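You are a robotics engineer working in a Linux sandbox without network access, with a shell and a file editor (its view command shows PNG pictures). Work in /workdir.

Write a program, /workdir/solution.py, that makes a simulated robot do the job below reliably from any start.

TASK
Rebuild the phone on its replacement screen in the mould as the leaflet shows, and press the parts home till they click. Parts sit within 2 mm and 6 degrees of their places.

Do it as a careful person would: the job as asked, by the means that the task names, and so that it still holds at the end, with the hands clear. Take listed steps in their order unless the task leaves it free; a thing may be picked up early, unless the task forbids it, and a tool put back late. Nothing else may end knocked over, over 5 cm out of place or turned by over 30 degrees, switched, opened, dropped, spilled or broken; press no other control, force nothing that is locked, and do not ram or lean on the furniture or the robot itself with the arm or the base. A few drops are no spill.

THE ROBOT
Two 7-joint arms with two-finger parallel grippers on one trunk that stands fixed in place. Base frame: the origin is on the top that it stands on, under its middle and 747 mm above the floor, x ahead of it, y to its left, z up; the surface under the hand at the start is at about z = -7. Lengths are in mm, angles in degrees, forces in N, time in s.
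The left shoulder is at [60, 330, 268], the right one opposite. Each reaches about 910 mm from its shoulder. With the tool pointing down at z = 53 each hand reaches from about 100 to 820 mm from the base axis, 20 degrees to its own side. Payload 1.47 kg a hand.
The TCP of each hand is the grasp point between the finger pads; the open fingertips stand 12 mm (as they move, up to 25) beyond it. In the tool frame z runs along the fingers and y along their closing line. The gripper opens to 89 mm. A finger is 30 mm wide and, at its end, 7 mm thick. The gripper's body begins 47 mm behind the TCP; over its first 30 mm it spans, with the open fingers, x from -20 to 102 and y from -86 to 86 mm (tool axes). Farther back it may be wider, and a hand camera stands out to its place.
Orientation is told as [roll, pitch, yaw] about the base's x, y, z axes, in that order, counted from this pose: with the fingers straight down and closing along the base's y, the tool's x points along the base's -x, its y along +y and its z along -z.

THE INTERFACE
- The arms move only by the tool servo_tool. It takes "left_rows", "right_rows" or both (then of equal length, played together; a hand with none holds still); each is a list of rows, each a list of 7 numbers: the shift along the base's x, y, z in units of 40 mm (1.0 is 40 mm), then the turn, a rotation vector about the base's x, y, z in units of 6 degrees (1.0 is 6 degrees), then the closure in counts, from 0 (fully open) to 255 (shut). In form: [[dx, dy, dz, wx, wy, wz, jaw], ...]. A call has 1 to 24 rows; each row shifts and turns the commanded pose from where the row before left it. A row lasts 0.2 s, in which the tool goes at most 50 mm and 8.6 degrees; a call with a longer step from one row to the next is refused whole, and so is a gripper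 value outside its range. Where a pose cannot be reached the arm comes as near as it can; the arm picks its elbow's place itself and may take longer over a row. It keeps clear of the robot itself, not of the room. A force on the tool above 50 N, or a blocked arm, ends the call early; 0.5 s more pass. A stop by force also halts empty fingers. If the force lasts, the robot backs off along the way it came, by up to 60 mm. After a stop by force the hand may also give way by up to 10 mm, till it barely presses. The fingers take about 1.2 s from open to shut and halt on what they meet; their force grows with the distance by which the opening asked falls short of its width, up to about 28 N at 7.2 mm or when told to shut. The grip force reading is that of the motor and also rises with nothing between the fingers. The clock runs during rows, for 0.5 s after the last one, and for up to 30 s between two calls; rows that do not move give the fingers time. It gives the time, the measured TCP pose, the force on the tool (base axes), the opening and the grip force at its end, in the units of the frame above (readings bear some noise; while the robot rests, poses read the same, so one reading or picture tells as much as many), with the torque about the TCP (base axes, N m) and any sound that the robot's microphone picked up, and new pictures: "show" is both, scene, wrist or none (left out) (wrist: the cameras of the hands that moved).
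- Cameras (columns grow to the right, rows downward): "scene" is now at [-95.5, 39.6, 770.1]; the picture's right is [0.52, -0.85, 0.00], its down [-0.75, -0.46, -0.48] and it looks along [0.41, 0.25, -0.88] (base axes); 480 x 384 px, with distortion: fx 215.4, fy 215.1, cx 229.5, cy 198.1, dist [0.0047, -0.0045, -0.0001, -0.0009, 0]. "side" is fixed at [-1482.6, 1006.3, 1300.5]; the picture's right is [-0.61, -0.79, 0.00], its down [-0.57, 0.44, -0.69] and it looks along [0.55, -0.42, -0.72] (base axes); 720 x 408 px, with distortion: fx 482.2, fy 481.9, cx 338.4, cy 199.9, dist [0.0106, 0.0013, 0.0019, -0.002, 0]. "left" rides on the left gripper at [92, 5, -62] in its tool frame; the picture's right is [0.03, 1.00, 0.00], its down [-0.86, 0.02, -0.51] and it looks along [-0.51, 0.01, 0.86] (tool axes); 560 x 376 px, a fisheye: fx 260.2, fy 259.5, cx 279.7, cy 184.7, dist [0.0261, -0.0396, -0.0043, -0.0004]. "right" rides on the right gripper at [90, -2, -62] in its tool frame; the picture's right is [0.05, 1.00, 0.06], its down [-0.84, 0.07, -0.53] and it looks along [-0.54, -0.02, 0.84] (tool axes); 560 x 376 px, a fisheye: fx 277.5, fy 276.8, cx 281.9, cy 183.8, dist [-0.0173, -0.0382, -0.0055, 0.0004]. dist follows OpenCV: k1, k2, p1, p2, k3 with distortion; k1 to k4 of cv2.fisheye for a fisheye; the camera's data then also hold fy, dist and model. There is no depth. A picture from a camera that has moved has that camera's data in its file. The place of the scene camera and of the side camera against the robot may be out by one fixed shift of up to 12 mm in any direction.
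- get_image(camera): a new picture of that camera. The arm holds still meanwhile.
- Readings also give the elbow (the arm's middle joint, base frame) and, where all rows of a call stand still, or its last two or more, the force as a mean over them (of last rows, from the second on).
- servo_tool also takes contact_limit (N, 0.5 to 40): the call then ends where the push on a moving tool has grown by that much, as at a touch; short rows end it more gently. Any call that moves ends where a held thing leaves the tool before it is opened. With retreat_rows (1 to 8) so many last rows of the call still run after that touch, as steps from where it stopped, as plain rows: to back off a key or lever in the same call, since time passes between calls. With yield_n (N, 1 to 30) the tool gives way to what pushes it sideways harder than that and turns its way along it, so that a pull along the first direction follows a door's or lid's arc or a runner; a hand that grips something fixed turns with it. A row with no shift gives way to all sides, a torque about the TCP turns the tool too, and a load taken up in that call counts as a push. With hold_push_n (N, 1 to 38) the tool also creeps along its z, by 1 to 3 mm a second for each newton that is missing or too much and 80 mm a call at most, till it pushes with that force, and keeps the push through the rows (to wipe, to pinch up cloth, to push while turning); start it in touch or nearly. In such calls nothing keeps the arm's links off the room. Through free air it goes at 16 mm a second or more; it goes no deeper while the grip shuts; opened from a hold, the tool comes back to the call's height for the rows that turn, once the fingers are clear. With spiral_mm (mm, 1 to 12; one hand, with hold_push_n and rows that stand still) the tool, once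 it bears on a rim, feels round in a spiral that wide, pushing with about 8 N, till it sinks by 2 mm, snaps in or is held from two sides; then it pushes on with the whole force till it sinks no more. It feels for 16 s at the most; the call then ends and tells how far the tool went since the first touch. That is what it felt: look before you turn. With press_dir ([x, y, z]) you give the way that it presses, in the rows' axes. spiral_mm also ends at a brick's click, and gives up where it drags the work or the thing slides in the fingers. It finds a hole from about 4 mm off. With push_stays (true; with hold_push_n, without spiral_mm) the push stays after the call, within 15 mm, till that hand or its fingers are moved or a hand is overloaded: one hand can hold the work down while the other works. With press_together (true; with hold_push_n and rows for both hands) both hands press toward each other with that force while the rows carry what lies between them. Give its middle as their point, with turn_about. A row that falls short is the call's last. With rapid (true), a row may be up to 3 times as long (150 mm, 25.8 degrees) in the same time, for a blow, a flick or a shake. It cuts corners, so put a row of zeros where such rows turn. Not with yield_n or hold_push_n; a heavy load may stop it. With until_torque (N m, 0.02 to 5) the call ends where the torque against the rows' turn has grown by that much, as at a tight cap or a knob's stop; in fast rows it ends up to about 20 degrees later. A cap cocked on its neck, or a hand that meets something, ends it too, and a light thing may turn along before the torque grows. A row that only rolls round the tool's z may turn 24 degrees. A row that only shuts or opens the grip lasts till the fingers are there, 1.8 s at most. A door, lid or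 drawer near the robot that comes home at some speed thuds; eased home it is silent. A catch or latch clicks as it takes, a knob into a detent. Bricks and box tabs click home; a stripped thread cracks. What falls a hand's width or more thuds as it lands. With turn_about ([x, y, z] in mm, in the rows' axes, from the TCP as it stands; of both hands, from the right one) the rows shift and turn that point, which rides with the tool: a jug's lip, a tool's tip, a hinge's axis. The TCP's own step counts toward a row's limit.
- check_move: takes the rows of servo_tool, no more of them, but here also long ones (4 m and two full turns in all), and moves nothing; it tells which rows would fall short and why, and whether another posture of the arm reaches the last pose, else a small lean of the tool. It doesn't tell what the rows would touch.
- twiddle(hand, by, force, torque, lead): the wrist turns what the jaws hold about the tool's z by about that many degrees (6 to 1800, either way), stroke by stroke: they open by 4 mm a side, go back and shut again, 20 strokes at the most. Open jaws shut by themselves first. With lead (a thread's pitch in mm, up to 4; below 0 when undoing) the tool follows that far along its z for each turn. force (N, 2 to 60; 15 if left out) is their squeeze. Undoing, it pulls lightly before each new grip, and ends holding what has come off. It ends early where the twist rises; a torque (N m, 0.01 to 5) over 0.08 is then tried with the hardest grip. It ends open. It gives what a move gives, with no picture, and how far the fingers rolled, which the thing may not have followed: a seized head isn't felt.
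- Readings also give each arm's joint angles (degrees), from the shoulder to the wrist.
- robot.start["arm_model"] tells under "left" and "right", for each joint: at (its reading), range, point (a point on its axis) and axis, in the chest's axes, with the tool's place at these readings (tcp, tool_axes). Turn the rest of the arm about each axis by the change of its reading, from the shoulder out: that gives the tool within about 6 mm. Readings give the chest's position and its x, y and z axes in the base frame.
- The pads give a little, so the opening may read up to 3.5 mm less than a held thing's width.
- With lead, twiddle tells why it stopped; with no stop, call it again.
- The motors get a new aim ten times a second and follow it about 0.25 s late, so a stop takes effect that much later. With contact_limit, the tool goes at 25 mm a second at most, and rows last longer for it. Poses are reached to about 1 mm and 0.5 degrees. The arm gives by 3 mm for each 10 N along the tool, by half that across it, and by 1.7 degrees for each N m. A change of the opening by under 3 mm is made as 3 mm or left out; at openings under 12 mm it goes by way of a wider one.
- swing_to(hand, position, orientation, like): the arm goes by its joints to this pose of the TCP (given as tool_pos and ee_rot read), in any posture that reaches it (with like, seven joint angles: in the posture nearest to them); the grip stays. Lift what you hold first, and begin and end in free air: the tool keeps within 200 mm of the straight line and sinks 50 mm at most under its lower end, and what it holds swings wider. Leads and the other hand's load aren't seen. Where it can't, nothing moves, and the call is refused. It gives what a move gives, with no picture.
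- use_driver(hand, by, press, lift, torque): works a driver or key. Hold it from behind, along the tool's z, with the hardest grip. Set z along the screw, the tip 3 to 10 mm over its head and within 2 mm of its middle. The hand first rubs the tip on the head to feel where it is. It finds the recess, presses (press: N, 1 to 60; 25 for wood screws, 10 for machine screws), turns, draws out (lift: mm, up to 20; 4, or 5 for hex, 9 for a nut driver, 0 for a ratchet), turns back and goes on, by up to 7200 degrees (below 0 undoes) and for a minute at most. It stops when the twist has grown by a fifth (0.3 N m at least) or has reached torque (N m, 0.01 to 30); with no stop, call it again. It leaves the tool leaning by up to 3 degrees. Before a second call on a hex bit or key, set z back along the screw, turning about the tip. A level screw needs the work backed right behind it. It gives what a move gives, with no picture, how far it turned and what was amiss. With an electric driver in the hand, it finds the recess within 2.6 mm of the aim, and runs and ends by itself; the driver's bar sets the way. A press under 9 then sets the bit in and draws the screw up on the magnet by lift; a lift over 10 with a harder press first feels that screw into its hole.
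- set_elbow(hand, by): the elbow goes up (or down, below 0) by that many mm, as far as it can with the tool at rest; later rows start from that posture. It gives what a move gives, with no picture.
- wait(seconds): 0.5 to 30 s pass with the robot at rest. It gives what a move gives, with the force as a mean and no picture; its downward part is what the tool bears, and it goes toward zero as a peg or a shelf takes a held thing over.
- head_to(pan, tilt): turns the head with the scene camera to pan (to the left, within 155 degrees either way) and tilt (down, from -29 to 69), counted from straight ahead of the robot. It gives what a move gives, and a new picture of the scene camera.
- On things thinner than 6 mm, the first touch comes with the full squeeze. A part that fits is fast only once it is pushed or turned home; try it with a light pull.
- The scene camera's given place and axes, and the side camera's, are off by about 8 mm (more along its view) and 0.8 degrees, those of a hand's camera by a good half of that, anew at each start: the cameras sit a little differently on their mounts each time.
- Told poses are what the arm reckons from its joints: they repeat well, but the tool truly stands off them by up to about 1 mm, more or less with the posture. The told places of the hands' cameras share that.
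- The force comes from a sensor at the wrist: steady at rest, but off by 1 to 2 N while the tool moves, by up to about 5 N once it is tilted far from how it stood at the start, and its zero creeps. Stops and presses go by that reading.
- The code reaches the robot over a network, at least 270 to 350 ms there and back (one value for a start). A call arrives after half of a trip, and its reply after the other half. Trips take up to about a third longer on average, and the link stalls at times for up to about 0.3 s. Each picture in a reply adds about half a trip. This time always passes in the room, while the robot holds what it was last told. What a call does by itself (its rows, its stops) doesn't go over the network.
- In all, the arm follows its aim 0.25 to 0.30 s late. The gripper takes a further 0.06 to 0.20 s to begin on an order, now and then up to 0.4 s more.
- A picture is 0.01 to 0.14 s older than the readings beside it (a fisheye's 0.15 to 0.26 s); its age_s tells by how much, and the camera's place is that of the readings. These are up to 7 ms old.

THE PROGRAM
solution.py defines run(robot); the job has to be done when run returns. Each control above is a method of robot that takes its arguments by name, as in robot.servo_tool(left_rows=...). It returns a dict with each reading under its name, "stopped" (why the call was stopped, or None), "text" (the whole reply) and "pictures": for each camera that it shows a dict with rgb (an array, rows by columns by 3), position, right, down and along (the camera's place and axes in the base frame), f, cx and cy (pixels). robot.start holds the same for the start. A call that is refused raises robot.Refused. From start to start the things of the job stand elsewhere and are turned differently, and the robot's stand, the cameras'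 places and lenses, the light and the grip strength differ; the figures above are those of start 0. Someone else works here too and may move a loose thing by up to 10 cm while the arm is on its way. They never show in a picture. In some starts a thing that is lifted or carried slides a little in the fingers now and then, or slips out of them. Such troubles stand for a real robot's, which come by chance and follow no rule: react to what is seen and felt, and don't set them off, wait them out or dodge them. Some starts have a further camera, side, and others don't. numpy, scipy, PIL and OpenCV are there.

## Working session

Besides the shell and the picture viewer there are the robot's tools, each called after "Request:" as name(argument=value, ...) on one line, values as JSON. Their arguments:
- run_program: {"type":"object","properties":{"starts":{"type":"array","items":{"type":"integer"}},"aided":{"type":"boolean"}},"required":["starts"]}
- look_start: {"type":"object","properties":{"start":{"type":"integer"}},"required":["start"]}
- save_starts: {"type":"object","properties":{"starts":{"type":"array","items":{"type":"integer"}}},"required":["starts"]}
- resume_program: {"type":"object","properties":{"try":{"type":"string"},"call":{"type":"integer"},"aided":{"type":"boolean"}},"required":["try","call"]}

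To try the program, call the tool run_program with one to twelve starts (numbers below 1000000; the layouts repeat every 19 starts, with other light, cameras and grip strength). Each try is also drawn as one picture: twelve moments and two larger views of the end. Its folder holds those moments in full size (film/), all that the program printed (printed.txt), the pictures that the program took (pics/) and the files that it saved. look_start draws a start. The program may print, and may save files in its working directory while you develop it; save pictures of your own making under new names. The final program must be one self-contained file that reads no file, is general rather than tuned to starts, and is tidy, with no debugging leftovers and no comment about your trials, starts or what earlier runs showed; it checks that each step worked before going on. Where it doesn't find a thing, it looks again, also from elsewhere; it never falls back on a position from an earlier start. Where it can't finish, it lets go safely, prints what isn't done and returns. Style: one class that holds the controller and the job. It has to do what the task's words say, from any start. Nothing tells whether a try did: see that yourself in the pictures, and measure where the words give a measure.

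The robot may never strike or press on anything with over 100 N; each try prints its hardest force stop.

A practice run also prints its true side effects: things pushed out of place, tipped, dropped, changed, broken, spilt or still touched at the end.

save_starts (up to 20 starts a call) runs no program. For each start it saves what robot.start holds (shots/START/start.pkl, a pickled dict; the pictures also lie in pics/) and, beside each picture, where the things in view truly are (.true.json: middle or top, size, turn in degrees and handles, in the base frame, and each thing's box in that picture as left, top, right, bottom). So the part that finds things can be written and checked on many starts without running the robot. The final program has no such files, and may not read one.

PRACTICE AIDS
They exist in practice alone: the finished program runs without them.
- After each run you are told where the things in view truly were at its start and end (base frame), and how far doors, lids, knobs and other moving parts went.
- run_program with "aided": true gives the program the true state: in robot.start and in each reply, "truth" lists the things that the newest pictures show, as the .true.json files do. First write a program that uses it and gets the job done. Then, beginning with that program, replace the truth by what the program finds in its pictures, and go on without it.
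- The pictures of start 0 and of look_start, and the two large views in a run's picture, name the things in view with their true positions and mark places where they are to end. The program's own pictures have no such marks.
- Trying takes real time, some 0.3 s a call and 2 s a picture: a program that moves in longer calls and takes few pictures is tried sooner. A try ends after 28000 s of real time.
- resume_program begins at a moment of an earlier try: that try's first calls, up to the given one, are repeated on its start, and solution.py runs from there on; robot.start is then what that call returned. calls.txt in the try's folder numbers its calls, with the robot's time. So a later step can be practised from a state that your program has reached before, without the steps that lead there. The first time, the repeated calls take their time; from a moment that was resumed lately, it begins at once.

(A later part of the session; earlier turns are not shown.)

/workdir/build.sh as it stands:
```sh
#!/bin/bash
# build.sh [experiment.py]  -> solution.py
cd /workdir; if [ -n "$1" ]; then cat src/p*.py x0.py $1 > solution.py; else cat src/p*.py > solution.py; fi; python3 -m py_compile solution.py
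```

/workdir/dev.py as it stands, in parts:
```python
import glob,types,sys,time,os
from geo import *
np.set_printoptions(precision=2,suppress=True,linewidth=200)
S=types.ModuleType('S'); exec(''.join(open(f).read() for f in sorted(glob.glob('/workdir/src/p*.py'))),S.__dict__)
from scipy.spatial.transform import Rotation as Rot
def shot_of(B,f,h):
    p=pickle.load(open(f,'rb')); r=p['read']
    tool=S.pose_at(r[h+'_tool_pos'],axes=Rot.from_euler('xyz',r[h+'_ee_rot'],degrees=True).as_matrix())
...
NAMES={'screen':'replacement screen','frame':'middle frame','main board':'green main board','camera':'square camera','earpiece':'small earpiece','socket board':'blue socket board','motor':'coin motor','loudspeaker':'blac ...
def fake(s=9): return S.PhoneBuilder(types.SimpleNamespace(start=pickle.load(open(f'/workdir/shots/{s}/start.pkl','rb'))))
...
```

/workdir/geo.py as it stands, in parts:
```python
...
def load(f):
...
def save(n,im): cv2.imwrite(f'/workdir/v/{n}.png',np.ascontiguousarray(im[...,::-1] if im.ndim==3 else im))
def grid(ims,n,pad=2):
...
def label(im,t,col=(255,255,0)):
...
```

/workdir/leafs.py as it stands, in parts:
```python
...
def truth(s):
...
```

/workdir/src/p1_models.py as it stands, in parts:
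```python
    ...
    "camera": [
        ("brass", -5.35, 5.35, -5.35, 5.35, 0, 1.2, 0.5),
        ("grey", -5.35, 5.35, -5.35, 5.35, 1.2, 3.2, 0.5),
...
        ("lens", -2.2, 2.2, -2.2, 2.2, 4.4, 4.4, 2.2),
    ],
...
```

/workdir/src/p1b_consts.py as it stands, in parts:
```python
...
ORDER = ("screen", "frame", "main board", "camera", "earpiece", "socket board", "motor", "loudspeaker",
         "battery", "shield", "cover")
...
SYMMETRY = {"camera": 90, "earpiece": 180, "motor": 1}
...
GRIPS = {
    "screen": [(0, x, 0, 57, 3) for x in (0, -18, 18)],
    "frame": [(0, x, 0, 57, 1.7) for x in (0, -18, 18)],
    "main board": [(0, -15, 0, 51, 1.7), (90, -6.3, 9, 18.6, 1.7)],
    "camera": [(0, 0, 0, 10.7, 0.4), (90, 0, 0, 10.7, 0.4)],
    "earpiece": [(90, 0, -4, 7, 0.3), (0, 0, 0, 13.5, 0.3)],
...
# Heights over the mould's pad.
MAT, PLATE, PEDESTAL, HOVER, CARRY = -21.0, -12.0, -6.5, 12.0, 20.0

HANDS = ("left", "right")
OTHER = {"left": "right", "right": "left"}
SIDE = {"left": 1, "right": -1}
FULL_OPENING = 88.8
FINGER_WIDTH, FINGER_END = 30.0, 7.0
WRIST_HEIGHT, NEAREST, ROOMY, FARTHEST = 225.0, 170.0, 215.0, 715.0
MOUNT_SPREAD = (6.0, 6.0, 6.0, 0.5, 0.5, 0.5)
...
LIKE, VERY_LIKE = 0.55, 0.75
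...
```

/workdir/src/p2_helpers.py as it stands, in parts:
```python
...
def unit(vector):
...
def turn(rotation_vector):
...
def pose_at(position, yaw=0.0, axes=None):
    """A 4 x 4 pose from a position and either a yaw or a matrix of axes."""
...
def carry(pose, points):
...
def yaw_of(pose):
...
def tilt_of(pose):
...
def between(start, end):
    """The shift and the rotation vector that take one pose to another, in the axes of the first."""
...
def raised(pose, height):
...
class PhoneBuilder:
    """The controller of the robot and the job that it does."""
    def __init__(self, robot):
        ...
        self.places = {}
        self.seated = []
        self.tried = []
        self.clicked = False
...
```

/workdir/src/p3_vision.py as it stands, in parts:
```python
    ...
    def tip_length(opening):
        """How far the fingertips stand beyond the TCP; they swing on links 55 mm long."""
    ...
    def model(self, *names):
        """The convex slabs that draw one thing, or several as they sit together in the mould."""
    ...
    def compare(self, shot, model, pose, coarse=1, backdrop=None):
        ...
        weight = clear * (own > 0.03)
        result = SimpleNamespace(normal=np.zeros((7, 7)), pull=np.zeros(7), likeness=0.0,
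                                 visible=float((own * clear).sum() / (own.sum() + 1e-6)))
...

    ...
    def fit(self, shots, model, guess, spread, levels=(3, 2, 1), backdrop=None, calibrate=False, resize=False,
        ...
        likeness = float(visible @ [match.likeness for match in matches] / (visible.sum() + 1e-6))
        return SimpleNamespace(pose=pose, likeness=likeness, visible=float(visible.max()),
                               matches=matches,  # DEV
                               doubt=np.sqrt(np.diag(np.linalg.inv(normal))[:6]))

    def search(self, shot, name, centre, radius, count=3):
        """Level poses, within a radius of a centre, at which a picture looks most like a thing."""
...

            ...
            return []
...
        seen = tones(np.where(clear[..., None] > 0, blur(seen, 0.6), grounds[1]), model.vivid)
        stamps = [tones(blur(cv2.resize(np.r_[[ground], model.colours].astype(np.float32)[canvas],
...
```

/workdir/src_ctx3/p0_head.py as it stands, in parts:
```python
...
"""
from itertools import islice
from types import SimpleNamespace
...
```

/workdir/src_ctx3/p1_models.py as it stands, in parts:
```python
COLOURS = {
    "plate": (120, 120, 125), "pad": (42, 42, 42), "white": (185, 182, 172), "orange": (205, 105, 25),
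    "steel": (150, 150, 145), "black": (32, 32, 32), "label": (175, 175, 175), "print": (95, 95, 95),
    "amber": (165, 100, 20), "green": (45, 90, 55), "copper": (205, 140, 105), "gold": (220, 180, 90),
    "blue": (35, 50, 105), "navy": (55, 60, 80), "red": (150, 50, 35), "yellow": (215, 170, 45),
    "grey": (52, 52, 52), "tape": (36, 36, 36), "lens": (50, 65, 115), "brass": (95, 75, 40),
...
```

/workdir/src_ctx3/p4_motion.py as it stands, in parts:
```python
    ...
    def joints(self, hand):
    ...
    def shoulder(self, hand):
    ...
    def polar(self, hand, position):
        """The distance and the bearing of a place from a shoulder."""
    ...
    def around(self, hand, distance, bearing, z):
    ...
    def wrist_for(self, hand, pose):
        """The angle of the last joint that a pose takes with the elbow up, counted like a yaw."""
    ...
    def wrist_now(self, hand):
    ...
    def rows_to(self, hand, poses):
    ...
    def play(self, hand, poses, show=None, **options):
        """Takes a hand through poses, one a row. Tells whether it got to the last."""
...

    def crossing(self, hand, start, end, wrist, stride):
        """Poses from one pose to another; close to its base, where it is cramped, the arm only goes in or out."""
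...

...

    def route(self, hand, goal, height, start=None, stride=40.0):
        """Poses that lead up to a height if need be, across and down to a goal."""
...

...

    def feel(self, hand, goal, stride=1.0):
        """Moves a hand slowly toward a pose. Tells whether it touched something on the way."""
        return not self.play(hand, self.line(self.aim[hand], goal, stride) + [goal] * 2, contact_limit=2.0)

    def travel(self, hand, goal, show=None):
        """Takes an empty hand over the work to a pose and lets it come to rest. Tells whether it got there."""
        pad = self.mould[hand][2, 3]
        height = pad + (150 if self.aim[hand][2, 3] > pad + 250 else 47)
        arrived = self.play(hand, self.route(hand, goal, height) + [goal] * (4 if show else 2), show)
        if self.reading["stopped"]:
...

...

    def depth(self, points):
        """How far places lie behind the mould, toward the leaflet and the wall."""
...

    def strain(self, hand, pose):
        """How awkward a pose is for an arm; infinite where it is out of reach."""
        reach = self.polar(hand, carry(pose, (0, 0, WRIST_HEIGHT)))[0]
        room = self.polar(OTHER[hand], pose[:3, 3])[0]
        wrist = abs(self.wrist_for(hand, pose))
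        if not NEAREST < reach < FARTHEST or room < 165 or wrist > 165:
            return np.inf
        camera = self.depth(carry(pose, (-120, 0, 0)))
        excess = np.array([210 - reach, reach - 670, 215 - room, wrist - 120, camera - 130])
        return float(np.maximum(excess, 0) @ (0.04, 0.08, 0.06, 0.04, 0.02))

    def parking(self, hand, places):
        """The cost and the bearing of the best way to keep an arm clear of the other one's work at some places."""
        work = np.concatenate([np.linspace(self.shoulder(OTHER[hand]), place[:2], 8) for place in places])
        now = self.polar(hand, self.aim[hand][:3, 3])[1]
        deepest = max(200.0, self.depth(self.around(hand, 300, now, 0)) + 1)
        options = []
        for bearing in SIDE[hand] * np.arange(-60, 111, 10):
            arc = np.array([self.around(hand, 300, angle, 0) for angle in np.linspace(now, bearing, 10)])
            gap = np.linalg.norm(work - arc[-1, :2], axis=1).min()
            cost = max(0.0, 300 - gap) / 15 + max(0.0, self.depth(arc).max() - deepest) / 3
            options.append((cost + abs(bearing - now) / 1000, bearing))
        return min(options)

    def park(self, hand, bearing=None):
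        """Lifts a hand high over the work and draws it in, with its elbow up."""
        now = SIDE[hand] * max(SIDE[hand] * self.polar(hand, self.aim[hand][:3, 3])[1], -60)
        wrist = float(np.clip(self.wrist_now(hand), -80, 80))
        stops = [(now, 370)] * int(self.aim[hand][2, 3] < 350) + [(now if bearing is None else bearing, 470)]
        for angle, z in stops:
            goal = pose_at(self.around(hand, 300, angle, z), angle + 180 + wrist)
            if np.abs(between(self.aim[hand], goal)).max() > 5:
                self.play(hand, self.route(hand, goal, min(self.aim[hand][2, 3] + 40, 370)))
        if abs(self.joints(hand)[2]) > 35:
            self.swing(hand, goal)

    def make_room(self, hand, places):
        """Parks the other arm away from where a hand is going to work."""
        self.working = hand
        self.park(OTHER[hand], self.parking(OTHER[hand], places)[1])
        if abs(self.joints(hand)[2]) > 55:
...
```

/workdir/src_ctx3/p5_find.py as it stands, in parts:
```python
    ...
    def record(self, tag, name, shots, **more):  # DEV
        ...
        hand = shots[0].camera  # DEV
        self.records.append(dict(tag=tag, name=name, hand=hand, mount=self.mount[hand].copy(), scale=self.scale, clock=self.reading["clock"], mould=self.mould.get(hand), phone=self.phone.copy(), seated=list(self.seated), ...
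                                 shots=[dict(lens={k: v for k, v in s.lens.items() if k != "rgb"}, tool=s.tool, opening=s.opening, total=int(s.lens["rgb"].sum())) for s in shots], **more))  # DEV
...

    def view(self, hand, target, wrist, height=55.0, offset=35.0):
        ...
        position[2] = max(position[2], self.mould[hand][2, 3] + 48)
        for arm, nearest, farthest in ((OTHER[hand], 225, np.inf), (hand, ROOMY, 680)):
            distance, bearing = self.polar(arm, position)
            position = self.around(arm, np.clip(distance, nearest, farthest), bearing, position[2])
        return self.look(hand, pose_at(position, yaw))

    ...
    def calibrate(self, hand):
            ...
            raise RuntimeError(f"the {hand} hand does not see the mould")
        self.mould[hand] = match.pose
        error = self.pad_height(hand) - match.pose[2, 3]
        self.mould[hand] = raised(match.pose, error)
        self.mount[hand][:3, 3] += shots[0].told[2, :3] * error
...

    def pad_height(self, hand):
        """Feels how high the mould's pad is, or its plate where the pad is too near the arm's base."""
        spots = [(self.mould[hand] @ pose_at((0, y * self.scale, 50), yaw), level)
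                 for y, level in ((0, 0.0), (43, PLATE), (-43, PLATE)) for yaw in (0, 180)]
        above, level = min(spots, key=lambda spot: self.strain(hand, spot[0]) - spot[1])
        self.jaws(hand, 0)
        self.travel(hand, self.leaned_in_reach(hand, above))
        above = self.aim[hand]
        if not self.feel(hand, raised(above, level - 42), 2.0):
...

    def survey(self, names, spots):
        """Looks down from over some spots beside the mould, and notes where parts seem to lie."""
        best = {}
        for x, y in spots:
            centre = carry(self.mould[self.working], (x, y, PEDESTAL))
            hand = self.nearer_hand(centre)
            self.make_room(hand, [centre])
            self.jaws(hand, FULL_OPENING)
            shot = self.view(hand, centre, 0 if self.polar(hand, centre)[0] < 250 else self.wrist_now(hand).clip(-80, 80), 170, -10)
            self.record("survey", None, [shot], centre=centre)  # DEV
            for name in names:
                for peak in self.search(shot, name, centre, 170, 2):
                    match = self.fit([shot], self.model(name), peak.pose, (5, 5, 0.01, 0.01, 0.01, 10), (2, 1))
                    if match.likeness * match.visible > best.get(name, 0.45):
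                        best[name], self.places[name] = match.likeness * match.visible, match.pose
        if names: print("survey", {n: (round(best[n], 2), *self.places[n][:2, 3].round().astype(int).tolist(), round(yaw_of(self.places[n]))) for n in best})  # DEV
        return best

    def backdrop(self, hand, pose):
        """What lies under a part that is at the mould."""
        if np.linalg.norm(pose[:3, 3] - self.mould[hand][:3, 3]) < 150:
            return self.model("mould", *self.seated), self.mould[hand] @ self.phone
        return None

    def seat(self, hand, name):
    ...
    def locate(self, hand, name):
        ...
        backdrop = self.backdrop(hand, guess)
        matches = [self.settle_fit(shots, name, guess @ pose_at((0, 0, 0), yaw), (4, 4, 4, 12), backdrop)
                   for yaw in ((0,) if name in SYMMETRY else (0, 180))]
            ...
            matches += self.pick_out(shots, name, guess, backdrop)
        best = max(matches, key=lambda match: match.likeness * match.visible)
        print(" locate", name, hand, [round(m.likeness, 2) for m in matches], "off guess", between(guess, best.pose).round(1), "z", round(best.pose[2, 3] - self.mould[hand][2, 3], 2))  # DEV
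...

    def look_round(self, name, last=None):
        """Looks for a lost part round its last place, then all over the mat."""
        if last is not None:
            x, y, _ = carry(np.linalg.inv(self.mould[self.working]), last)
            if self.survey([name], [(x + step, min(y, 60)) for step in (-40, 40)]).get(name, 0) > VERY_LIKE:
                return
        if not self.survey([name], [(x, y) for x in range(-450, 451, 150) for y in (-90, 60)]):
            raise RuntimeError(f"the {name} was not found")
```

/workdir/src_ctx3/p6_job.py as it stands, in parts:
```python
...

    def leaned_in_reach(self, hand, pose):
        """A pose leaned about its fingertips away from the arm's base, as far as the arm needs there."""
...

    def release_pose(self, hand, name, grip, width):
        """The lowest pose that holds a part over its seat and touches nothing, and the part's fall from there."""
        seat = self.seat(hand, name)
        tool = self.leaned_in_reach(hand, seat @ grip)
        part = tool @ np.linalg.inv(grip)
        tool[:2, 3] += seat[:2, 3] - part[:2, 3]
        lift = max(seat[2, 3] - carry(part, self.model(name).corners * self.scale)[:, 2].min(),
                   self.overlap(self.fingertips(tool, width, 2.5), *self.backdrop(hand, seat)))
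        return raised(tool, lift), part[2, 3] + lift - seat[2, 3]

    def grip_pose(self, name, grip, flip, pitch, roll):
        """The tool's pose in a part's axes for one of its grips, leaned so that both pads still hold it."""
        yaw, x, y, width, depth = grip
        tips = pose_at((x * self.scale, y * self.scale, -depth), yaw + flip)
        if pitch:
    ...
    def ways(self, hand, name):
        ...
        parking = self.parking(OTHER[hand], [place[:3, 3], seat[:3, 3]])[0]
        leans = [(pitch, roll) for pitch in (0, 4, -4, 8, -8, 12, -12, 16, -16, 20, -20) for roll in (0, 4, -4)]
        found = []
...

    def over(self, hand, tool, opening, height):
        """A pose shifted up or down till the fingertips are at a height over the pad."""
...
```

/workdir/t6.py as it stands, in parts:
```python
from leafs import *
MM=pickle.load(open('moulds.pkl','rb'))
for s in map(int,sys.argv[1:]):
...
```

```bash
cd /workdir && cat leafs.py lay.py t6.py | head -80; cat > u14.py <<'EOF'
from dev import *
from leafs import truth
M=pickle.load(open('moulds.pkl','rb')); ims=[]
for s in range(19):
    T=truth(s); B=fake(s); im=np.full((330,400,3),255,np.uint8); k=.24
    px=lambda p:(int(200-p[1]*k),int(270-p[0]*k))
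    for h in S.HANDS:
        cv2.circle(im,px(B.shoulder(h)),int(63*k),(0,0,0),-1)
        for r in (209,715): cv2.circle(im,px(B.shoulder(h)),int(r*k),(190,190,190),1)
    m=M[s] if np.shape(M[s])==(4,4) else S.pose_at([*M[s][:2],0],M[s][-1])
    cv2.polylines(im,[np.array([px(p) for p in S.carry(m,[(-84,-50,0),(84,-50,0),(84,50,0),(-84,50,0)])])],True,(255,100,0),2)
    for n,t in NAMES.items():
        if t in T:
            P=S.pose_at([*T[t]['centre'][:2],0],T[t]['yaw']); c=B.model(n).corners; lo,hi=c.min(0),c.max(0)
            cv2.fillConvexPoly(im,np.array([px(p) for p in S.carry(P,[(lo[0],lo[1],0),(hi[0],lo[1],0),(hi[0],hi[1],0),(lo[0],hi[1],0)])]),(0,0,255) if hi[0]>50 else (0,150,0))
    for t,v in T.items():
        if t not in NAMES.values(): cv2.putText(im,t.split()[-1][:4],px(v['centre']),0,.3,(200,0,0))
    ims.append(label(im[60:,:],s,(0,0,0)))
save('a',grid(ims,4))
EOF
python3 u14.py | tail -3
```

```text
from dev import *
def truth(s):
    T={}
    for f in glob.glob(f'shots/{s}/pics/*.true.json'):
        for t in json.load(open(f))['things']: T[t['name']]=t
    return T
if __name__=='__main__':
  ims=[]
  for s in sorted(map(int,os.listdir('shots')),key=lambda s:(s%19,s)):
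    T=truth(s); t=T['leaflet']; d=pickle.load(open(f'shots/{s}/start.pkl','rb'))
    if s%19 in(9,4): print(s,[(T[n]['centre'],T[n]['yaw'],T[n]['size'][0]) for n in ('middle frame','flat battery','leaflet')])
    assert all(x['tilt']==0 for x in T.values())
    a=np.radians(t['yaw']); ex=np.array([np.cos(a),np.sin(a),0]); n=np.array([-ex[1],ex[0],0]); W,D,H=t['size']
    up=n*D/2+[0,0,H]; L=np.linalg.norm(up)
    im=plane(d['pictures']['scene'],np.array(t['centre'])-n*D/4,ex,up/L,W*1.08,L*1.1,W/290).astype(float)
    ims.append(label(np.clip(im/np.percentile(im,90,axis=(0,1))*230,0,255).astype(np.uint8),s,(255,0,0)))
  save('a',grid(ims[:30],6))
from leafs import *
for s in range(19):
    T=truth(s); B=fake(s); o=[]
    for k,n in NAMES.items():
        if n in T:
            r=[B.polar(h,T[n]['centre'])[0] for h in S.HANDS]; o.append('%3d/%3d'%tuple(r))
        else: o.append('   -   ')
    sh=B.make_shot('scene',B.robot.start['pictures']['scene'])
    c=B.search(sh,'mould',np.array([280,0,15.]),520,1)[0].pose
    print('%2d'%s,'M(%4d,%4d,%4d)'%(c[0,3],c[1,3],S.yaw_of(c)),'%3d/%3d |'%tuple(B.polar(h,c[:3,3])[0] for h in S.HANDS),' '.join(o),T['middle frame']['size'][0] if 'middle frame' in T else '')
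print(list(NAMES))
from leafs import *
MM=pickle.load(open('moulds.pkl','rb'))
for s in map(int,sys.argv[1:]):
    T=truth(s); B=fake(s); B.mould={h:MM[s].copy() for h in S.HANDS}; B.scale=T['middle frame']['size'][0]/120
    for h in S.HANDS: B.aim[h]=S.pose_at(B.around(h,300,0,470))
    B.places={k:S.pose_at([*T[n]['centre'][:2],MM[s][2,3]-6.5],T[n]['yaw']) for k,n in NAMES.items() if n in T}
    o=[]; t=time.time()
    for n in S.ORDER:
        if n in B.places:
            h=B.hand_for(n); B.working=h; w=B.ways(h,n)
            o.append('%s %s '%(n[:4],h[0])+('%.0f %s'%(w[0].cost,' '.join('%g'%v for v in w[0].note)) if w else 'NONE'))
            del B.places[n]
        B.seated.append(n)
    print(s,'%.0fs'%(time.time()-t),' | '.join(o))
```

View /workdir/v/a.png

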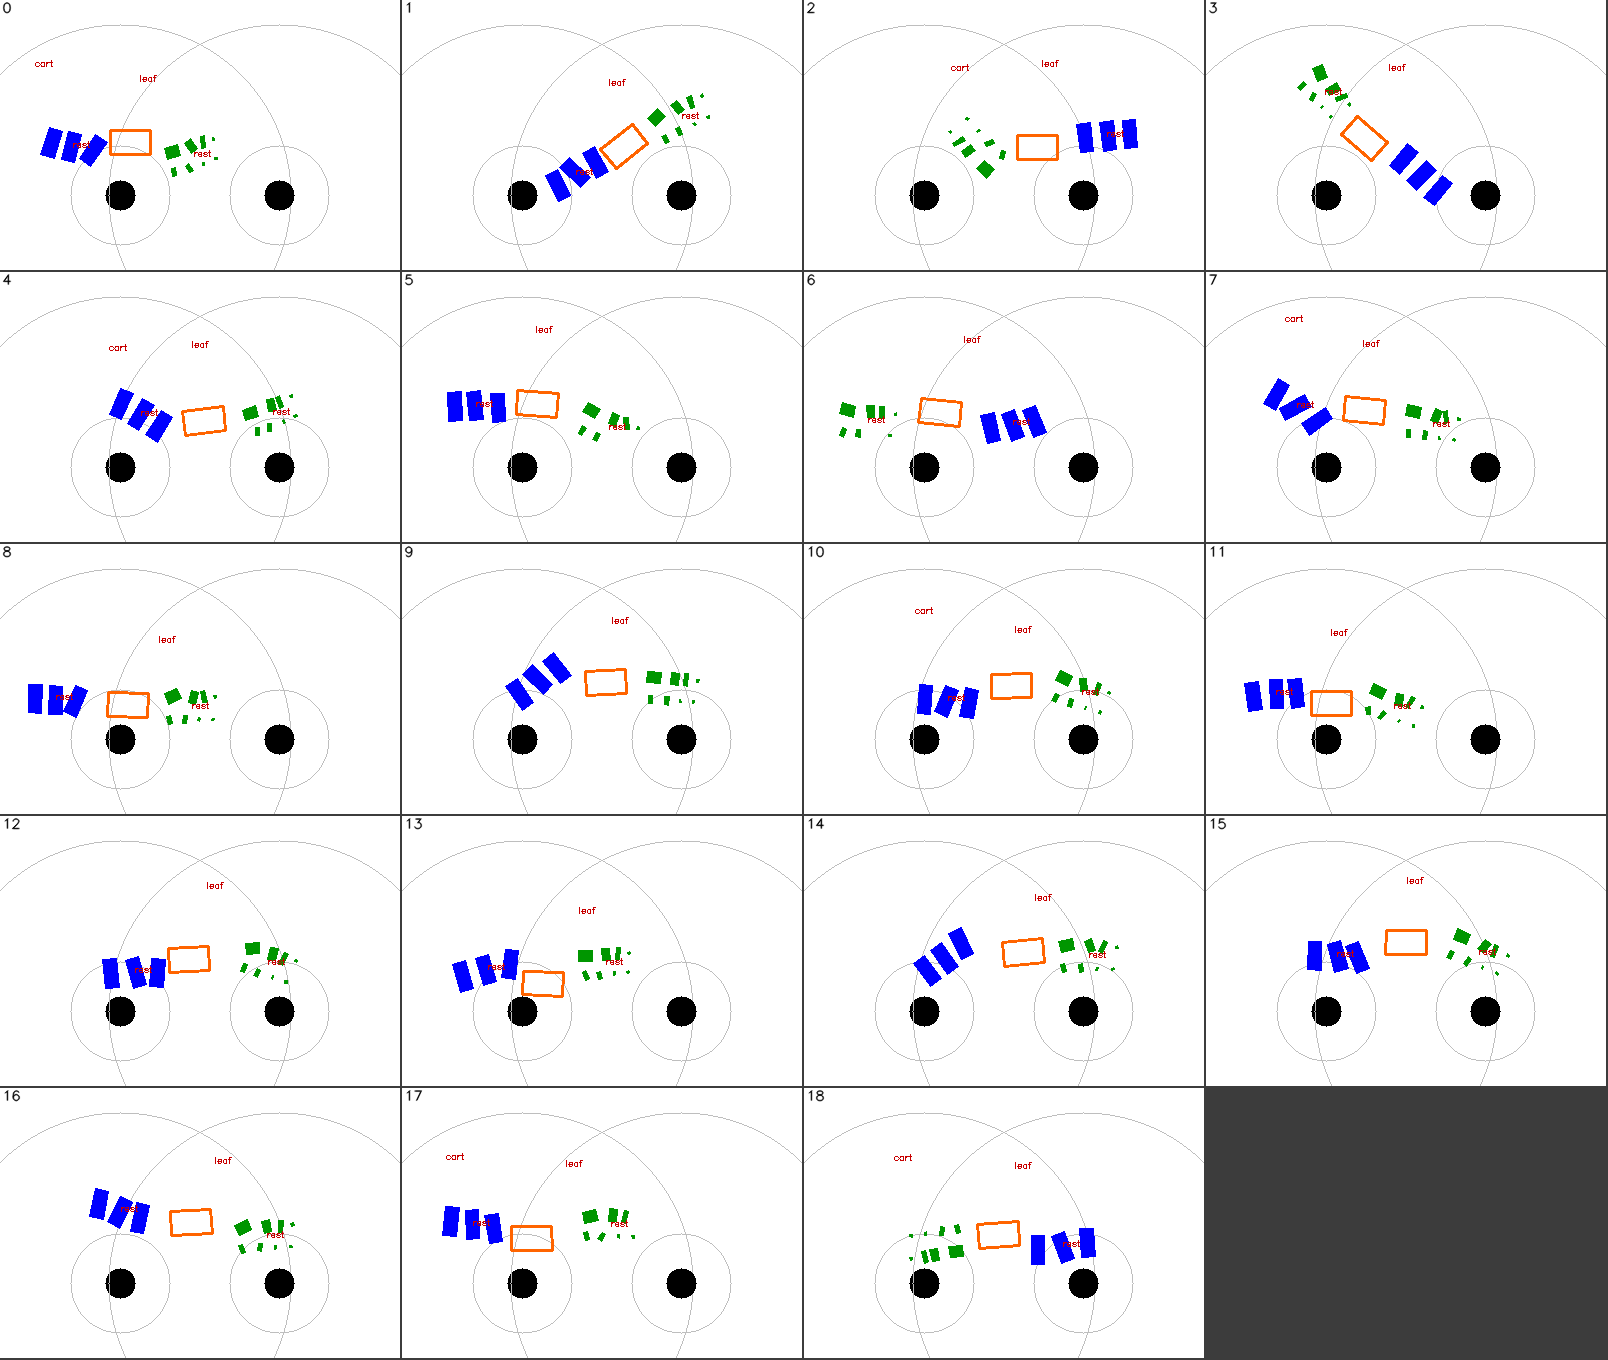

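```bash
cd /workdir
cat > e.py <<'EOF'
def run(robot):
    B=PhoneBuilder(robot); B.note=lambda r:setattr(B,'reading',r) or r
    B.park('left',-0); B.park('left',100)
    def P(h,d,az,psi,lean,z,op):
        return pose_at(B.around('left',d,az,z),axes=turn(turn([0,0,az])[:,1]*lean)@turn([0,0,az+180+psi]))@pose_at((0,0,B.tip_length(op)))
    def scan(h,az,psi,lean,z,op):
        ds=np.arange(205 if abs(psi)<100 else 250,0,-5)[:23]; poses=[P(h,260,az,psi,lean,z,op)]+[P(h,d,az,psi,lean,z,op) for d in ds]
        t=robot.check_move(**{h+'_rows':B.rows_to(h,poses)})['text']
        m=re.search(r'row (\d+)',t.split('\n')[0]); return '%d%s'%(np.r_[260,ds][int(m[1])-1],'b' if 'body' in t else 'j' if 'joint' in t else 'o' if 'other' in t else '?') if m else 'ok'
    for h,azs in (('right',(-20,-60)),('left',(-10,))):
      if h=='left': B.park('right',-30)
      for az in azs:
        for psi in ((-90,-45,0,45,90) if h=='left' else (0,20,45,90,135,180) if az==-20 else (45,90)):
            g=P(h,280,az,psi,0,120,0); B.play(h,B.route(h,g,150)+[g]*2); o=[]
            for op in (0,60,88):
                B.jaws(h,op); o.append(' '.join(scan(h,az,psi,lean,z,op) for lean,z in (((0,10),(0,40),(10,10),(20,10)) if h=='right' else ((15,10),(20,10),(20,40),(28,10)))))
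            print(h,az,psi,B.joints(h)[[2,6]],' | '.join(o))
EOF
./build.sh e.py
```

```text
(no output)
```

Request:
run_program(starts=[2])

```text
start 2: the program ran to its end; ended at 213 s after 217 calls; force stops 0; side effects: none; picture: runs/035_start2/film.png
truly, at the start (base frame, mm): replacement screen middle [301.0, -339.0, 12.0], turned -173.0 degrees; small earpiece middle [330.0, 107.0, 13.0], turned 45.0 degrees; coin motor middle [325.0, 224.0, 13.0], turned 41.0 degrees; middle frame middle [308.0, -434.0, 12.0], turned -173.0 degrees; green main board middle [247.0, 149.0, 12.0], turned 36.0 degrees; square camera middle [380.0, 153.0, 14.0], turned -117.0 degrees; blue socket board middle [280.0, 60.0, 12.0], turned 19.0 degrees; black loudspeaker middle [229.0, 6.0, 13.0], turned 71.0 degrees; flat battery middle [170.0, 77.0, 14.0], turned 47.0 degrees; steel shield middle [284.0, 188.0, 12.0], turned 33.0 degrees; blue rear cover middle [317.0, -525.0, 9.0], turned -176.0 degrees; battery carton middle [583.0, 223.0, 90.0], turned -98.0 degrees; battery carton middle [584.0, 232.0, 52.0], turned -104.0 degrees; shell rest middle [307.0, -429.0, 3.0], turned 95.0 degrees; battery carton middle [583.0, 223.0, 15.0], turned -97.0 degrees; leaflet middle [599.0, -155.0, 123.0], turned -90.0 degrees
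truly, at the end (base frame, mm): replacement screen middle [301.0, -339.0, 12.0], turned -173.0 degrees; small earpiece middle [330.0, 107.0, 13.0], turned 45.0 degrees; coin motor middle [325.0, 224.0, 13.0], turned 41.0 degrees; middle frame middle [308.0, -434.0, 12.0], turned -173.0 degrees; green main board middle [247.0, 149.0, 12.0], turned 36.0 degrees; square camera middle [380.0, 153.0, 14.0], turned -117.0 degrees; blue socket board middle [280.0, 60.0, 12.0], turned 19.0 degrees; black loudspeaker middle [229.0, 6.0, 13.0], turned 71.0 degrees; flat battery middle [170.0, 77.0, 14.0], turned 47.0 degrees; steel shield middle [284.0, 188.0, 12.0], turned 33.0 degrees; blue rear cover middle [317.0, -525.0, 9.0], turned -176.0 degrees; component rest middle [271.0, 113.0, 4.0], turned 45.0 degrees; battery carton middle [583.0, 223.0, 90.0], turned -98.0 degrees; battery carton middle [584.0, 232.0, 52.0], turned -104.0 degrees; battery carton middle [583.0, 223.0, 15.0], turned -97.0 degrees
right -20 0 [-33.   72.5] 170o 175o 120o ok | 170o 175o 125o ok | 170o 175o 120o ok
right -20 20 [-28.8  54.3] 170o 175o 120o ok | 170o 175o 120o 95b | 165o 175o 120o 95b
right -20 45 [-25.4  30.5] 170o 175o 125o ok | 170o 175o 120o 110b | 165o 175o 120o 115b
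right -20 90 [-15.9 -10.7] 170o 175o 120o 105b | 170o 175o 140b 120b | 165o 180o 145b 130b
right -20 135 [ -8.8 -52.9] 170o 175o ok ok | 170o 180o ok ok | 165o 175o ok ok
right -20 180 [ -1.7 -95.3] 175o 180o 155b ok | 175b 175o 155b ok | 175b 175o 155b ok
right -60 45 [-16.6  86.3] 145o 165o 100b ok | 140o 165o 105b 100b | 125o 160o 115b 110b
right -60 90 [-14.6  41.2] 145o 165o 110b 95b | 145b 165o 130b 110b | 155b 160o 135b 120b
left -10 -90 [  46.3 -119.2] 115b 105b 95b 95b | 130b 120b 120b 115b | 140b 135b 135b 135b
left -10 -45 [ 53.7 -80.8] 100b ok 95b ok | 110b 105b 110b 105b | 115b 115b 120b 115b
left -10 0 [ 58.7 -41.8] 100b ok 95b ok | 100b ok ok ok | 105b ok ok ok
left -10 45 [60.4  0.1] 100b ok 95b ok | 110b 110b 115b 110b | 115b 120b 120b 120b
left -10 90 [60.1 45.6] 115b 105b 95b 95b | 130b 120b 120b 115b | 140b 135b 135b 125b
```

```bash
cd /workdir
python3 - <<'EOF'
def sub(p,a,b,new):
    s=open(p).read(); i=s.index(a); j=s.index(b,i) if b else len(s); open(p,'w').write(s[:i]+new+s[j:])
def rep(p,a,b):
    s=open(p).read(); assert a in s,a; open(p,'w').write(s.replace(a,b))
open('/workdir/ed.py','w').write('''import glob
def _f(p): return glob.glob(f'/workdir/src/{p}_*.py')[0]
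def sub(p,a,b,new):
    p=_f(p); s=open(p).read(); i=s.index(a); j=s.index(b,i) if b else len(s); open(p,'w').write(s[:i]+new+s[j:])
def rep(p,a,b):
    p=_f(p); s=open(p).read(); assert a in s,a; open(p,'w').write(s.replace(a,b))
''')
from ed import *
rep('p1b','WRIST_HEIGHT, NEAREST, ROOMY, FARTHEST = 225.0, 170.0, 215.0, 715.0','# The wrist\'s height over the TCP, and its distances from its own and from the other arm\'s base.\nWRIST_HEIGHT, NEAREST, FARTHEST, NEAREST_OTHER = 225.0, 210.0, 715.0, 180.0')
rep('p1b','-21.0, -12.0, -6.5,','-21.0, -12.0, -7.2,')
rep('p1','''        ("brass", -5.35, 5.35, -5.35, 5.35, 0, 1.2, 0.5),
        ("grey", -5.35, 5.35, -5.35, 5.35, 1.2, 3.2, 0.5),
        ("grey", -3.7, 3.7, -3.7, 3.7, 3.2, 4.4, 3.7),
        ("lens", -2.2, 2.2, -2.2, 2.2, 4.4, 4.4, 2.2),''','''        ("brass", -5.35, 5.35, -5.35, 5.35, 0, 1.5, 0.5),
        ("grey", -5.35, 5.35, -5.35, 5.35, 1.5, 3.7, 0.5),
        ("grey", -3.7, 3.7, -3.7, 3.7, 3.7, 5, 3.7),
        ("lens", -2.2, 2.2, -2.2, 2.2, 5, 5, 2.2),''')
sub('p4','    def crossing(','    def route(','''    def wrist_room(self, hand, wrist, margin=0.0):
        """The nearest place to a given one where a wrist has room beside both arms' bases."""
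        for arm, nearest in ((OTHER[hand], NEAREST_OTHER), (hand, NEAREST)):
            distance, bearing = self.polar(arm, wrist)
            wrist = self.around(arm, max(distance, nearest + margin), bearing, wrist[2])
        return wrist

    def leaned_in_reach(self, hand, pose):
        """A pose leaned about its fingertips away from an arm's base, as far as the wrist needs there."""
        pivot = carry(pose, (0, 0, -22))
        for _ in range(3):
            wrist = carry(pose, (0, 0, WRIST_HEIGHT))
            axis = np.cross(unit(wrist - pivot), unit(self.wrist_room(hand, wrist, 1.0) - pivot))
            pose = pose_at(pivot, axes=turn(np.degrees(axis))) @ pose_at(-pivot) @ pose
        return pose

    def crossing(self, hand, start, end, wrist, stride):
        """Poses from one pose to another that keep off the arms' bases and the stop of the last joint."""
        bearings = [self.polar(hand, pose[:3, 3])[1] for pose in (start, end)]
        yaws = yaw_of(start) + np.array([0, bearings[1] - bearings[0] + self.wrist_for(hand, end) - wrist])
        track = np.linspace(*[np.r_[carry(pose, (0, 0, WRIST_HEIGHT))[:2], pose[2, 3], yaw,
                                    between(pose_at(pose[:3, 3], yaw), pose)[3:]]
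                              for pose, yaw in zip((start, end), yaws)], 101)
        track[:, :3] = [self.wrist_room(hand, place) for place in track[:, :3]]
        steps = np.diff(track, axis=0)
        effort = np.r_[0, np.cumsum(np.maximum(np.linalg.norm(steps[:, :3], axis=1) / stride
                                               + np.linalg.norm(steps[:, 4:], axis=1) * 4 / stride,
                                               np.linalg.norm(steps[:, 3:], axis=1) / 7.5) + 1e-9)]
        marks = np.linspace(0, effort[-1], int(effort[-1]) + 2)[1:-1]
        poses = []
        for row in np.array([np.interp(marks, effort, column) for column in track.T]).T:
            axes = turn([0, 0, row[3]]) @ turn(row[4:])
            poses.append(pose_at(row[:3] - WRIST_HEIGHT * axes[:, 2] * (1, 1, 0), axes=axes))
        return poses + self.line(poses[-1] if poses else start, end, 1.05 * stride)

''')
sub('p4','    def feel(','    def travel(','''    def feel(self, hand, goal, stride=1.0):
        """Moves a hand slowly toward a pose. Tells whether it touched something on the way."""
        self.play(hand, self.line(self.aim[hand], goal, stride) + [goal] * 2, contact_limit=2.0)
        if not self.reading["stopped"] and np.abs(between(goal, self.tool(hand))).max() > 2.5:
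            self.aim[hand] = self.tool(hand)
            raise RuntimeError(f"the {hand} hand does not get to its place")
        return bool(self.reading["stopped"])

''')
sub('p4','    def strain(',None,'''    def strain(self, hand, pose):
        """How awkward a pose is for an arm; infinite where it is out of reach."""
        reach, room = (self.polar(arm, carry(pose, (0, 0, WRIST_HEIGHT)))[0] for arm in (hand, OTHER[hand]))
        wrist = abs(self.wrist_for(hand, pose))
        if not NEAREST < reach < FARTHEST or room < NEAREST_OTHER or wrist > 165:
            return np.inf
        body = carry(pose, [(-120, 0, 60), (-60, 0, 60), (0, 25, 30), (0, -25, 30)])
        gap = min(self.polar(arm, point)[0] for arm in HANDS for point in body[1:])
        excess = np.array([tilt_of(pose), reach - 670, 120 - gap, wrist - 120, self.on_table(body[0])[1] - 130])
        return float(np.maximum(excess, 0) @ (0.12, 0.08, 0.2, 0.04, 0.02))

    def parking(self, hand, places):
        """The cost and the bearing of the best way to keep an arm clear of the other one's work at some places."""
        work = np.concatenate([np.linspace(self.shoulder(OTHER[hand]), place[:2], 8) for place in places])
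        now = self.polar(hand, self.aim[hand][:3, 3])[1]
        options = []
        for bearing in SIDE[hand] * np.arange(-60, 111, 10):
            gaps = np.array([np.linalg.norm(work - self.around(hand, distance, bearing, 0)[:2], axis=1).min()
                             for distance in (300, -85)])
            x, y, _ = self.on_table([self.around(hand, 300, angle, 0) for angle in np.linspace(now, bearing, 10)]).T
            excess = np.r_[(300, 220) - gaps, y.max() - max(200, y[0] + 1), abs(x[-1]) - 520, abs(bearing - now)]
            options.append((np.maximum(excess, 0) @ (1 / 15, 1 / 30, 1 / 3, 1 / 100, 1 / 1000), bearing))
        return min(options)

    def park(self, hand, bearing=None):
        """Lifts a hand high over the work, draws it in with its elbow up, and feels its way round to a bearing."""
        now = SIDE[hand] * max(SIDE[hand] * self.polar(hand, self.aim[hand][:3, 3])[1], -60)
        wrist = float(np.clip(self.wrist_now(hand), -80, 80))
        low, high, aside = (pose_at(self.around(hand, 300, angle, z), angle + 180 + wrist)
                            for angle, z in ((now, 370), (now, 470), (now if bearing is None else bearing, 470)))
        if self.aim[hand][2, 3] < 350:
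            self.play(hand, self.route(hand, low, min(self.aim[hand][2, 3] + 40, 370)))
        if np.abs(between(self.aim[hand], high)).max() > 5:
            self.play(hand, self.route(hand, high, 0) + [high] * 2)
        if abs(self.joints(hand)[2]) > 35:
            self.swing(hand, high)
        if np.abs(between(self.aim[hand], aside)).max() > 5:
            self.play(hand, self.route(hand, aside, 0), contact_limit=15.0)
            if self.reading["stopped"]:
                self.play(hand, self.route(hand, high, 0, stride=10.0)[:4])

    def make_room(self, hand, places):
        """Parks the other arm away from where a hand is going to work."""
        self.working = hand
        self.park(OTHER[hand], self.parking(OTHER[hand], places)[1])
        if abs(self.joints(hand)[2]) > 55:
            self.park(hand)
''')
sub('p4','    def depth(','    def strain(','''    def on_table(self, points):
        """Places in the mould's axes: x runs along the table, and y back toward the leaflet and the wall."""
        return carry(np.linalg.inv(self.mould[self.working]), points)

''')
# finding
rep('p5','''        for arm, nearest, farthest in ((OTHER[hand], 225, np.inf), (hand, ROOMY, 680)):
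            distance, bearing = self.polar(arm, position)
            position = self.around(arm, np.clip(distance, nearest, farthest), bearing, position[2])
''','''        for arm, nearest, farthest in ((OTHER[hand], NEAREST_OTHER + 45, np.inf), (hand, NEAREST + 5, FARTHEST - 35)):
            distance, bearing = self.polar(arm, position)
            position = self.around(arm, np.clip(distance, nearest, farthest), bearing, position[2])
''')
rep('p5',"scale=self.scale, clock","scale=self.scale, gain=self.gain[hand].copy(), clock")
rep('p5',"        self.mould[hand] = match.pose\n        error","        self.mould[hand] = match.pose\n        self.gain[hand] *= match.gain\n        error")
rep('p3','''        return SimpleNamespace(pose=pose, likeness=likeness, visible=float(visible.max()),
                               matches=matches,  # DEV
                               doubt=np.sqrt(np.diag(np.linalg.inv(normal))[:6]))''','''        return SimpleNamespace(pose=pose, likeness=likeness, visible=float(visible.max()),
                               matches=matches, doubt=np.sqrt(np.diag(np.linalg.inv(normal))[:6]),  # DEV
                               gain=np.median([match.gain for match in matches], axis=0))''')
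rep('p3','pull=np.zeros(7), likeness=0.0,','pull=np.zeros(7), likeness=0.0, gain=np.ones(3),')
rep('p3','''        grounds = [COLOURS["rest"], np.median(seen[clear > 0], axis=0)]
''','''        grounds = [COLOURS["rest"], np.median(seen[clear > 0], axis=0)] + [COLOURS["steel"]] * (length < 40)
''')
sub('p5','    def pad_height(','        above = self.aim[hand]','''    def pad_height(self, hand):
        """Feels how high the mould's pad is, or its plate where the pad is too near an arm's base."""
        spots = [(self.leaned_in_reach(hand, self.mould[hand] @ pose_at((0, y * self.scale, 50), yaw)), level)
                 for y, level in ((0, 0.0), (40, PLATE), (-40, PLATE)) for yaw in (0, 180)]
        above, level = min(spots, key=lambda spot: self.strain(hand, spot[0]) - spot[1] / 20)
        self.jaws(hand, 0)
        self.travel(hand, above)
''')
sub('p5','    def survey(','    def backdrop(','''    def survey(self, names, spots):
        """Looks down from over some spots on the table, notes where parts seem to lie, and gives their scores."""
        best = {}
        for x, y in spots:
            centre = carry(self.mould[self.working], (x, y, PEDESTAL))
            hand = self.nearer_hand(centre)
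            self.make_room(hand, [centre])
            self.jaws(hand, FULL_OPENING)
            wrist = 0 if self.polar(hand, centre)[0] < 250 else self.wrist_now(hand).clip(-80, 80)
            shot = self.view(hand, centre, wrist, 170, -10)
            self.record("survey", None, [shot], centre=centre)  # DEV
            for name in names:
                for peak in self.search(shot, name, centre, 170) if best.get(name, 0) < 0.88 else ():
                    score = peak.score - self.doubt(name, peak.pose)
                    if score > best.get(name, 0.4):
                        best[name], self.places[name] = score, peak.pose
        if names: print("survey", {n: (round(best[n], 2), *self.places[n][:2, 3].round().astype(int).tolist(), round(yaw_of(self.places[n]))) for n in best})  # DEV
        return best

    def doubt(self, name, pose):
        """What speaks against a part at a place: that it was looked for there in vain."""
        return 0.15 * sum(np.linalg.norm(place[:2] - pose[:2, 3]) < 20 for place in self.misses[name])

''')
rep('p2',"        self.seated = []\n","        self.misses = {name: [] for name in ORDER}\n        self.seated = []\n")
sub('p5','        matches = [self.settle_fit(shots, name, guess @','        best = max(','''        body = self.model(name).boxes[0].mean(0) * (1, 1, 0) * self.scale
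        matches = [self.settle_fit(shots, name, guess @ pose_at(body, yaw) @ pose_at(-body), (4, 4, 4, 15), backdrop)
                   for yaw in (0, SYMMETRY.get(name, 360) / 2)]
        if max(match.likeness for match in matches) < VERY_LIKE:
            matches += self.pick_out(shots, name, guess, backdrop)
''')
sub('p5','    def look_round(',None,'''    def look_round(self, name, last=None):
        """Looks for a lost part round its last place, then all over the mat."""
        if last is not None:
            self.misses[name].append(last)
            x, y, _ = self.on_table(last)
            if self.survey([name], [(x + step, min(y, 60)) for step in (-40, 40)]).get(name, 0) > VERY_LIKE:
                return
        if not self.survey([name], [(x, y) for x in range(-450, 451, 150) for y in (-90, 60)]):
            raise RuntimeError(f"the {name} was not found")
''')
# job
sub('p6','    def leaned_in_reach(','    def grip_pose(','''    def release_pose(self, hand, name, grip, width):
        """The lowest pose that holds a part over its seat and touches nothing, and the part's fall from there.

        Where the hand has to lean, the part's low edge is set over its place and the rest falls flat.
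        """
        seat, corners = self.seat(hand, name), self.model(name).corners * self.scale
        tool = self.leaned_in_reach(hand, seat @ grip)
        gaps = carry(tool @ np.linalg.inv(grip), corners) - carry(seat, corners)
        gaps = gaps[corners[:, 2] == 0]
        tool[:3, 3] -= gaps[gaps[:, 2].argmin()]
        lift = self.overlap(self.fingertips(tool, width, 2.5), *self.backdrop(hand, seat))
        return raised(tool, lift), lift + np.ptp(gaps[:, 2]) / 2

''')
sub('p6','        leans = [(pitch, roll)','    def over(','''        leans = sorted(((pitch, roll) for pitch in range(-24, 25, 3) for roll in range(-9, 10, 3)),
                       key=lambda lean: abs(lean[0]) + 2 * abs(lean[1]))
        found = []
        for (rank, grip), flip in product(enumerate(GRIPS[name]), (0, 180)):
            width, least = grip[3] * self.scale, np.inf
            flimsy = fallen and size[2] < 2.5 and grip[3] > size[:2].min() + 1
            for pitch, roll in leans:
                effort = abs(pitch) / 12 + abs(roll) * (0.1 + width / 200)
                if effort + np.hypot(pitch, roll) / 5 > least + 1:
                    continue
                hold, put = self.grip_pose(name, grip, flip, pitch, roll), None
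                for spin in range(0, 360, max(SYMMETRY.get(name, 360), 30)):
                    take = place @ pose_at((0, 0, 0), spin) @ hold
                    if self.strain(hand, take) == np.inf:
                        continue
                    if put is None:
                        put, fall = self.release_pose(hand, name, hold, width)
                    key = (name, hand, rank, flip, spin)
                    cost = (effort + fall / 2 + self.strain(hand, take) + self.strain(hand, put)
                            + 3 * self.crowding(hand, name, take, width) + 2 * self.tried.count(key))
                    least = min(least, cost)
                    found.append(SimpleNamespace(cost=cost + rank + 6 * flimsy + parking, key=key, grip=hold,
                                                 note=(rank, flip, spin, pitch, roll, round(float(fall), 1), round(self.crowding(hand, name, take, width), 1), round(tilt_of(put))),  # DEV
                                                 take=take, put=put, width=width))
        return sorted((way for way in found if way.cost < np.inf), key=lambda way: way.cost)

    def crowding(self, hand, name, take, width):
        """How far the open fingers would be held up at a part by its neighbours and by what it stands on."""
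        tips, place = self.fingertips(take, width, 6.0), self.places[name]
        things = [(self.model(other), pose) for other, pose in self.places.items()
                  if other != name and np.linalg.norm(pose[:3, 3] - place[:3, 3]) < 130]
        things += [self.backdrop(hand, place)] if self.backdrop(hand, place) else []
        overlaps = [self.overlap(tips, *thing) for thing in things] + [place[2, 3] - 7 - tips[:, 2].min()]
        return float(np.clip(overlaps, 0, 4).sum())

''')
rep('p0','from itertools import islice','from itertools import product')
EOF
cat > t6.py <<'EOF'
from leafs import *
MM=pickle.load(open('moulds.pkl','rb'))
for s in map(int,sys.argv[1:]):
    T=truth(s); B=fake(s); B.mould={h:MM[s].copy() for h in S.HANDS}; B.scale=T['middle frame']['size'][0]/120
    for h in S.HANDS: B.aim[h]=S.pose_at(B.around(h,300,0,470))
    B.places={k:S.pose_at([*T[n]['centre'][:2],MM[s][2,3]-7.2],T[n]['yaw']) for k,n in NAMES.items() if n in T}
    o=[]; t=time.time()
    for n in S.ORDER:
        if n in B.places:
            h=B.hand_for(n); B.working=h; w=B.ways(h,n)
            if not w or any(w[0].note[k] for k in (0,3,4,6,7)): o.append('%s %s '%(n[:4],h[0])+('%.0f: g%d p%d r%d f%g c%g t%d'%(w[0].cost,w[0].note[0],*w[0].note[3:]) if w else 'NONE'))
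            del B.places[n]
        B.seated.append(n)
    print(s,'%.0fs'%(time.time()-t),' | '.join(o).replace(' p0','').replace(' r0','').replace(' c0 ',' ').replace(' g0',''))
EOF
python3 t6.py 0 1 2 3 4 5 6 7 8 9 > o1.txt & python3 t6.py 10 11 12 13 14 15 16 17 18 > o2.txt; wait; cat o1.txt o2.txt
```

```text
0 17s moto l 4: f4.3 t1
1 15s shie r 3: g1 f3.2 t0 | cove r 6: p-12 r3 f0 t12
2 13s main r 4: g1 f4 t0
3 16s 
4 11s earp r 4: p-6 f3.2 t6 | sock l 5: p-3 f6 t3 | loud l 3: g1 p-3 f1.7 t3
5 8s sock l 4: g1 f5.6 t0
6 10s came l 4: p-3 r-3 f3.9 t4 | shie l 3: g1 f3.2 t0
7 12s scre l 2: g1 p-3 f0 t3
8 37s scre l 6: f9.1 t15 | fram l 6: f9.1 t15 | main r 6: g1 f5.2 t4 | came r 3: f4.4 t1 | earp r 4: p-3 f3.1 t6 | sock l 7: f9.7 t14 | moto l 7: p-3 f7.1 t22 | loud l 6: f8.4 t14 | batt l 6: f8.4 t15 | shie l 6: f7 t14 | cove l 6: f9.1 t15
9 11s earp r 7: p-15 f4.2 t15 | sock l 4: p3 f4.7 t3 | moto r 7: p-15 f4.4 t15 | cove l 2: p-6 f0 t6
10 8s came r 10: p-21 f4.2 t21 | earp r 9: p-21 f5 t21 | sock l 7: p-6 f6.2 t6 | loud r 3: g1 p3 f1.7 t3 | cove r 6: g1 f0 t0
11 33s scre l 7: f8.5 t14 | fram l 7: f8.5 t14 | main r 5: g1 f5 t3 | earp r 3: p-3 f3.3 t5 | sock l 8: f9.5 t12 | moto l 7: f9.3 t17 | loud l 6: f8.1 t12 | batt l 6: f8.1 t14 | shie r 4: f4.7 t6 | cove l 6: f8.5 t14
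12 10s scre r 2: p-3 f0 t3 | came r 11: p-24 f4.5 t24 | earp r 8: p-18 f4.7 t18 | cove l 4: p-12 f0 t12
13 38s scre l 9: p-21 f1.2 t22 | fram l 9: p-21 f1.2 t22 | main r 5: g1 f4.5 t2 | earp r 3: f4.7 t1 | sock r 9: f8.1 t12 | moto r 10: f9.6 t17 | loud r 8: g1 f5 t12 | batt r 6: f6.4 t10 | shie r 4: f4.7 t4 | cove l 8: p21 f1.2 t22
14 8s earp r 5: p-9 f3.5 t9 | sock r 4: p-3 f4.7 t3 | shie r 3: g1 f3.2 t0 | cove l 4: p-12 f0 t12
15 11s earp r 5: p-9 f3.5 t9 | moto r 7: p-12 r-3 f4.8 t12
16 10s earp r 8: p-15 r3 f3.8 t15 | moto r 7: p-15 f4.4 t15 | loud l 4: g1 p3 f1.7 t3
17 14s scre l 3: f3.1 t4 | fram l 3: f3.1 t4 | sock l 4: f6.9 t4 | loud l 3: f4.4 t4 | batt l 3: f3.5 t5 | cove l 2: f3.1 t4
18 9s scre l 2: g1 f0 t0 | main l 12: g1 p-24 f6.9 t24 | came l 11: p-24 r3 f5.4 t24 | shie l 12: p-24 r-3 f6.4 t24 | cove r 5: p-12 f0 t12
```

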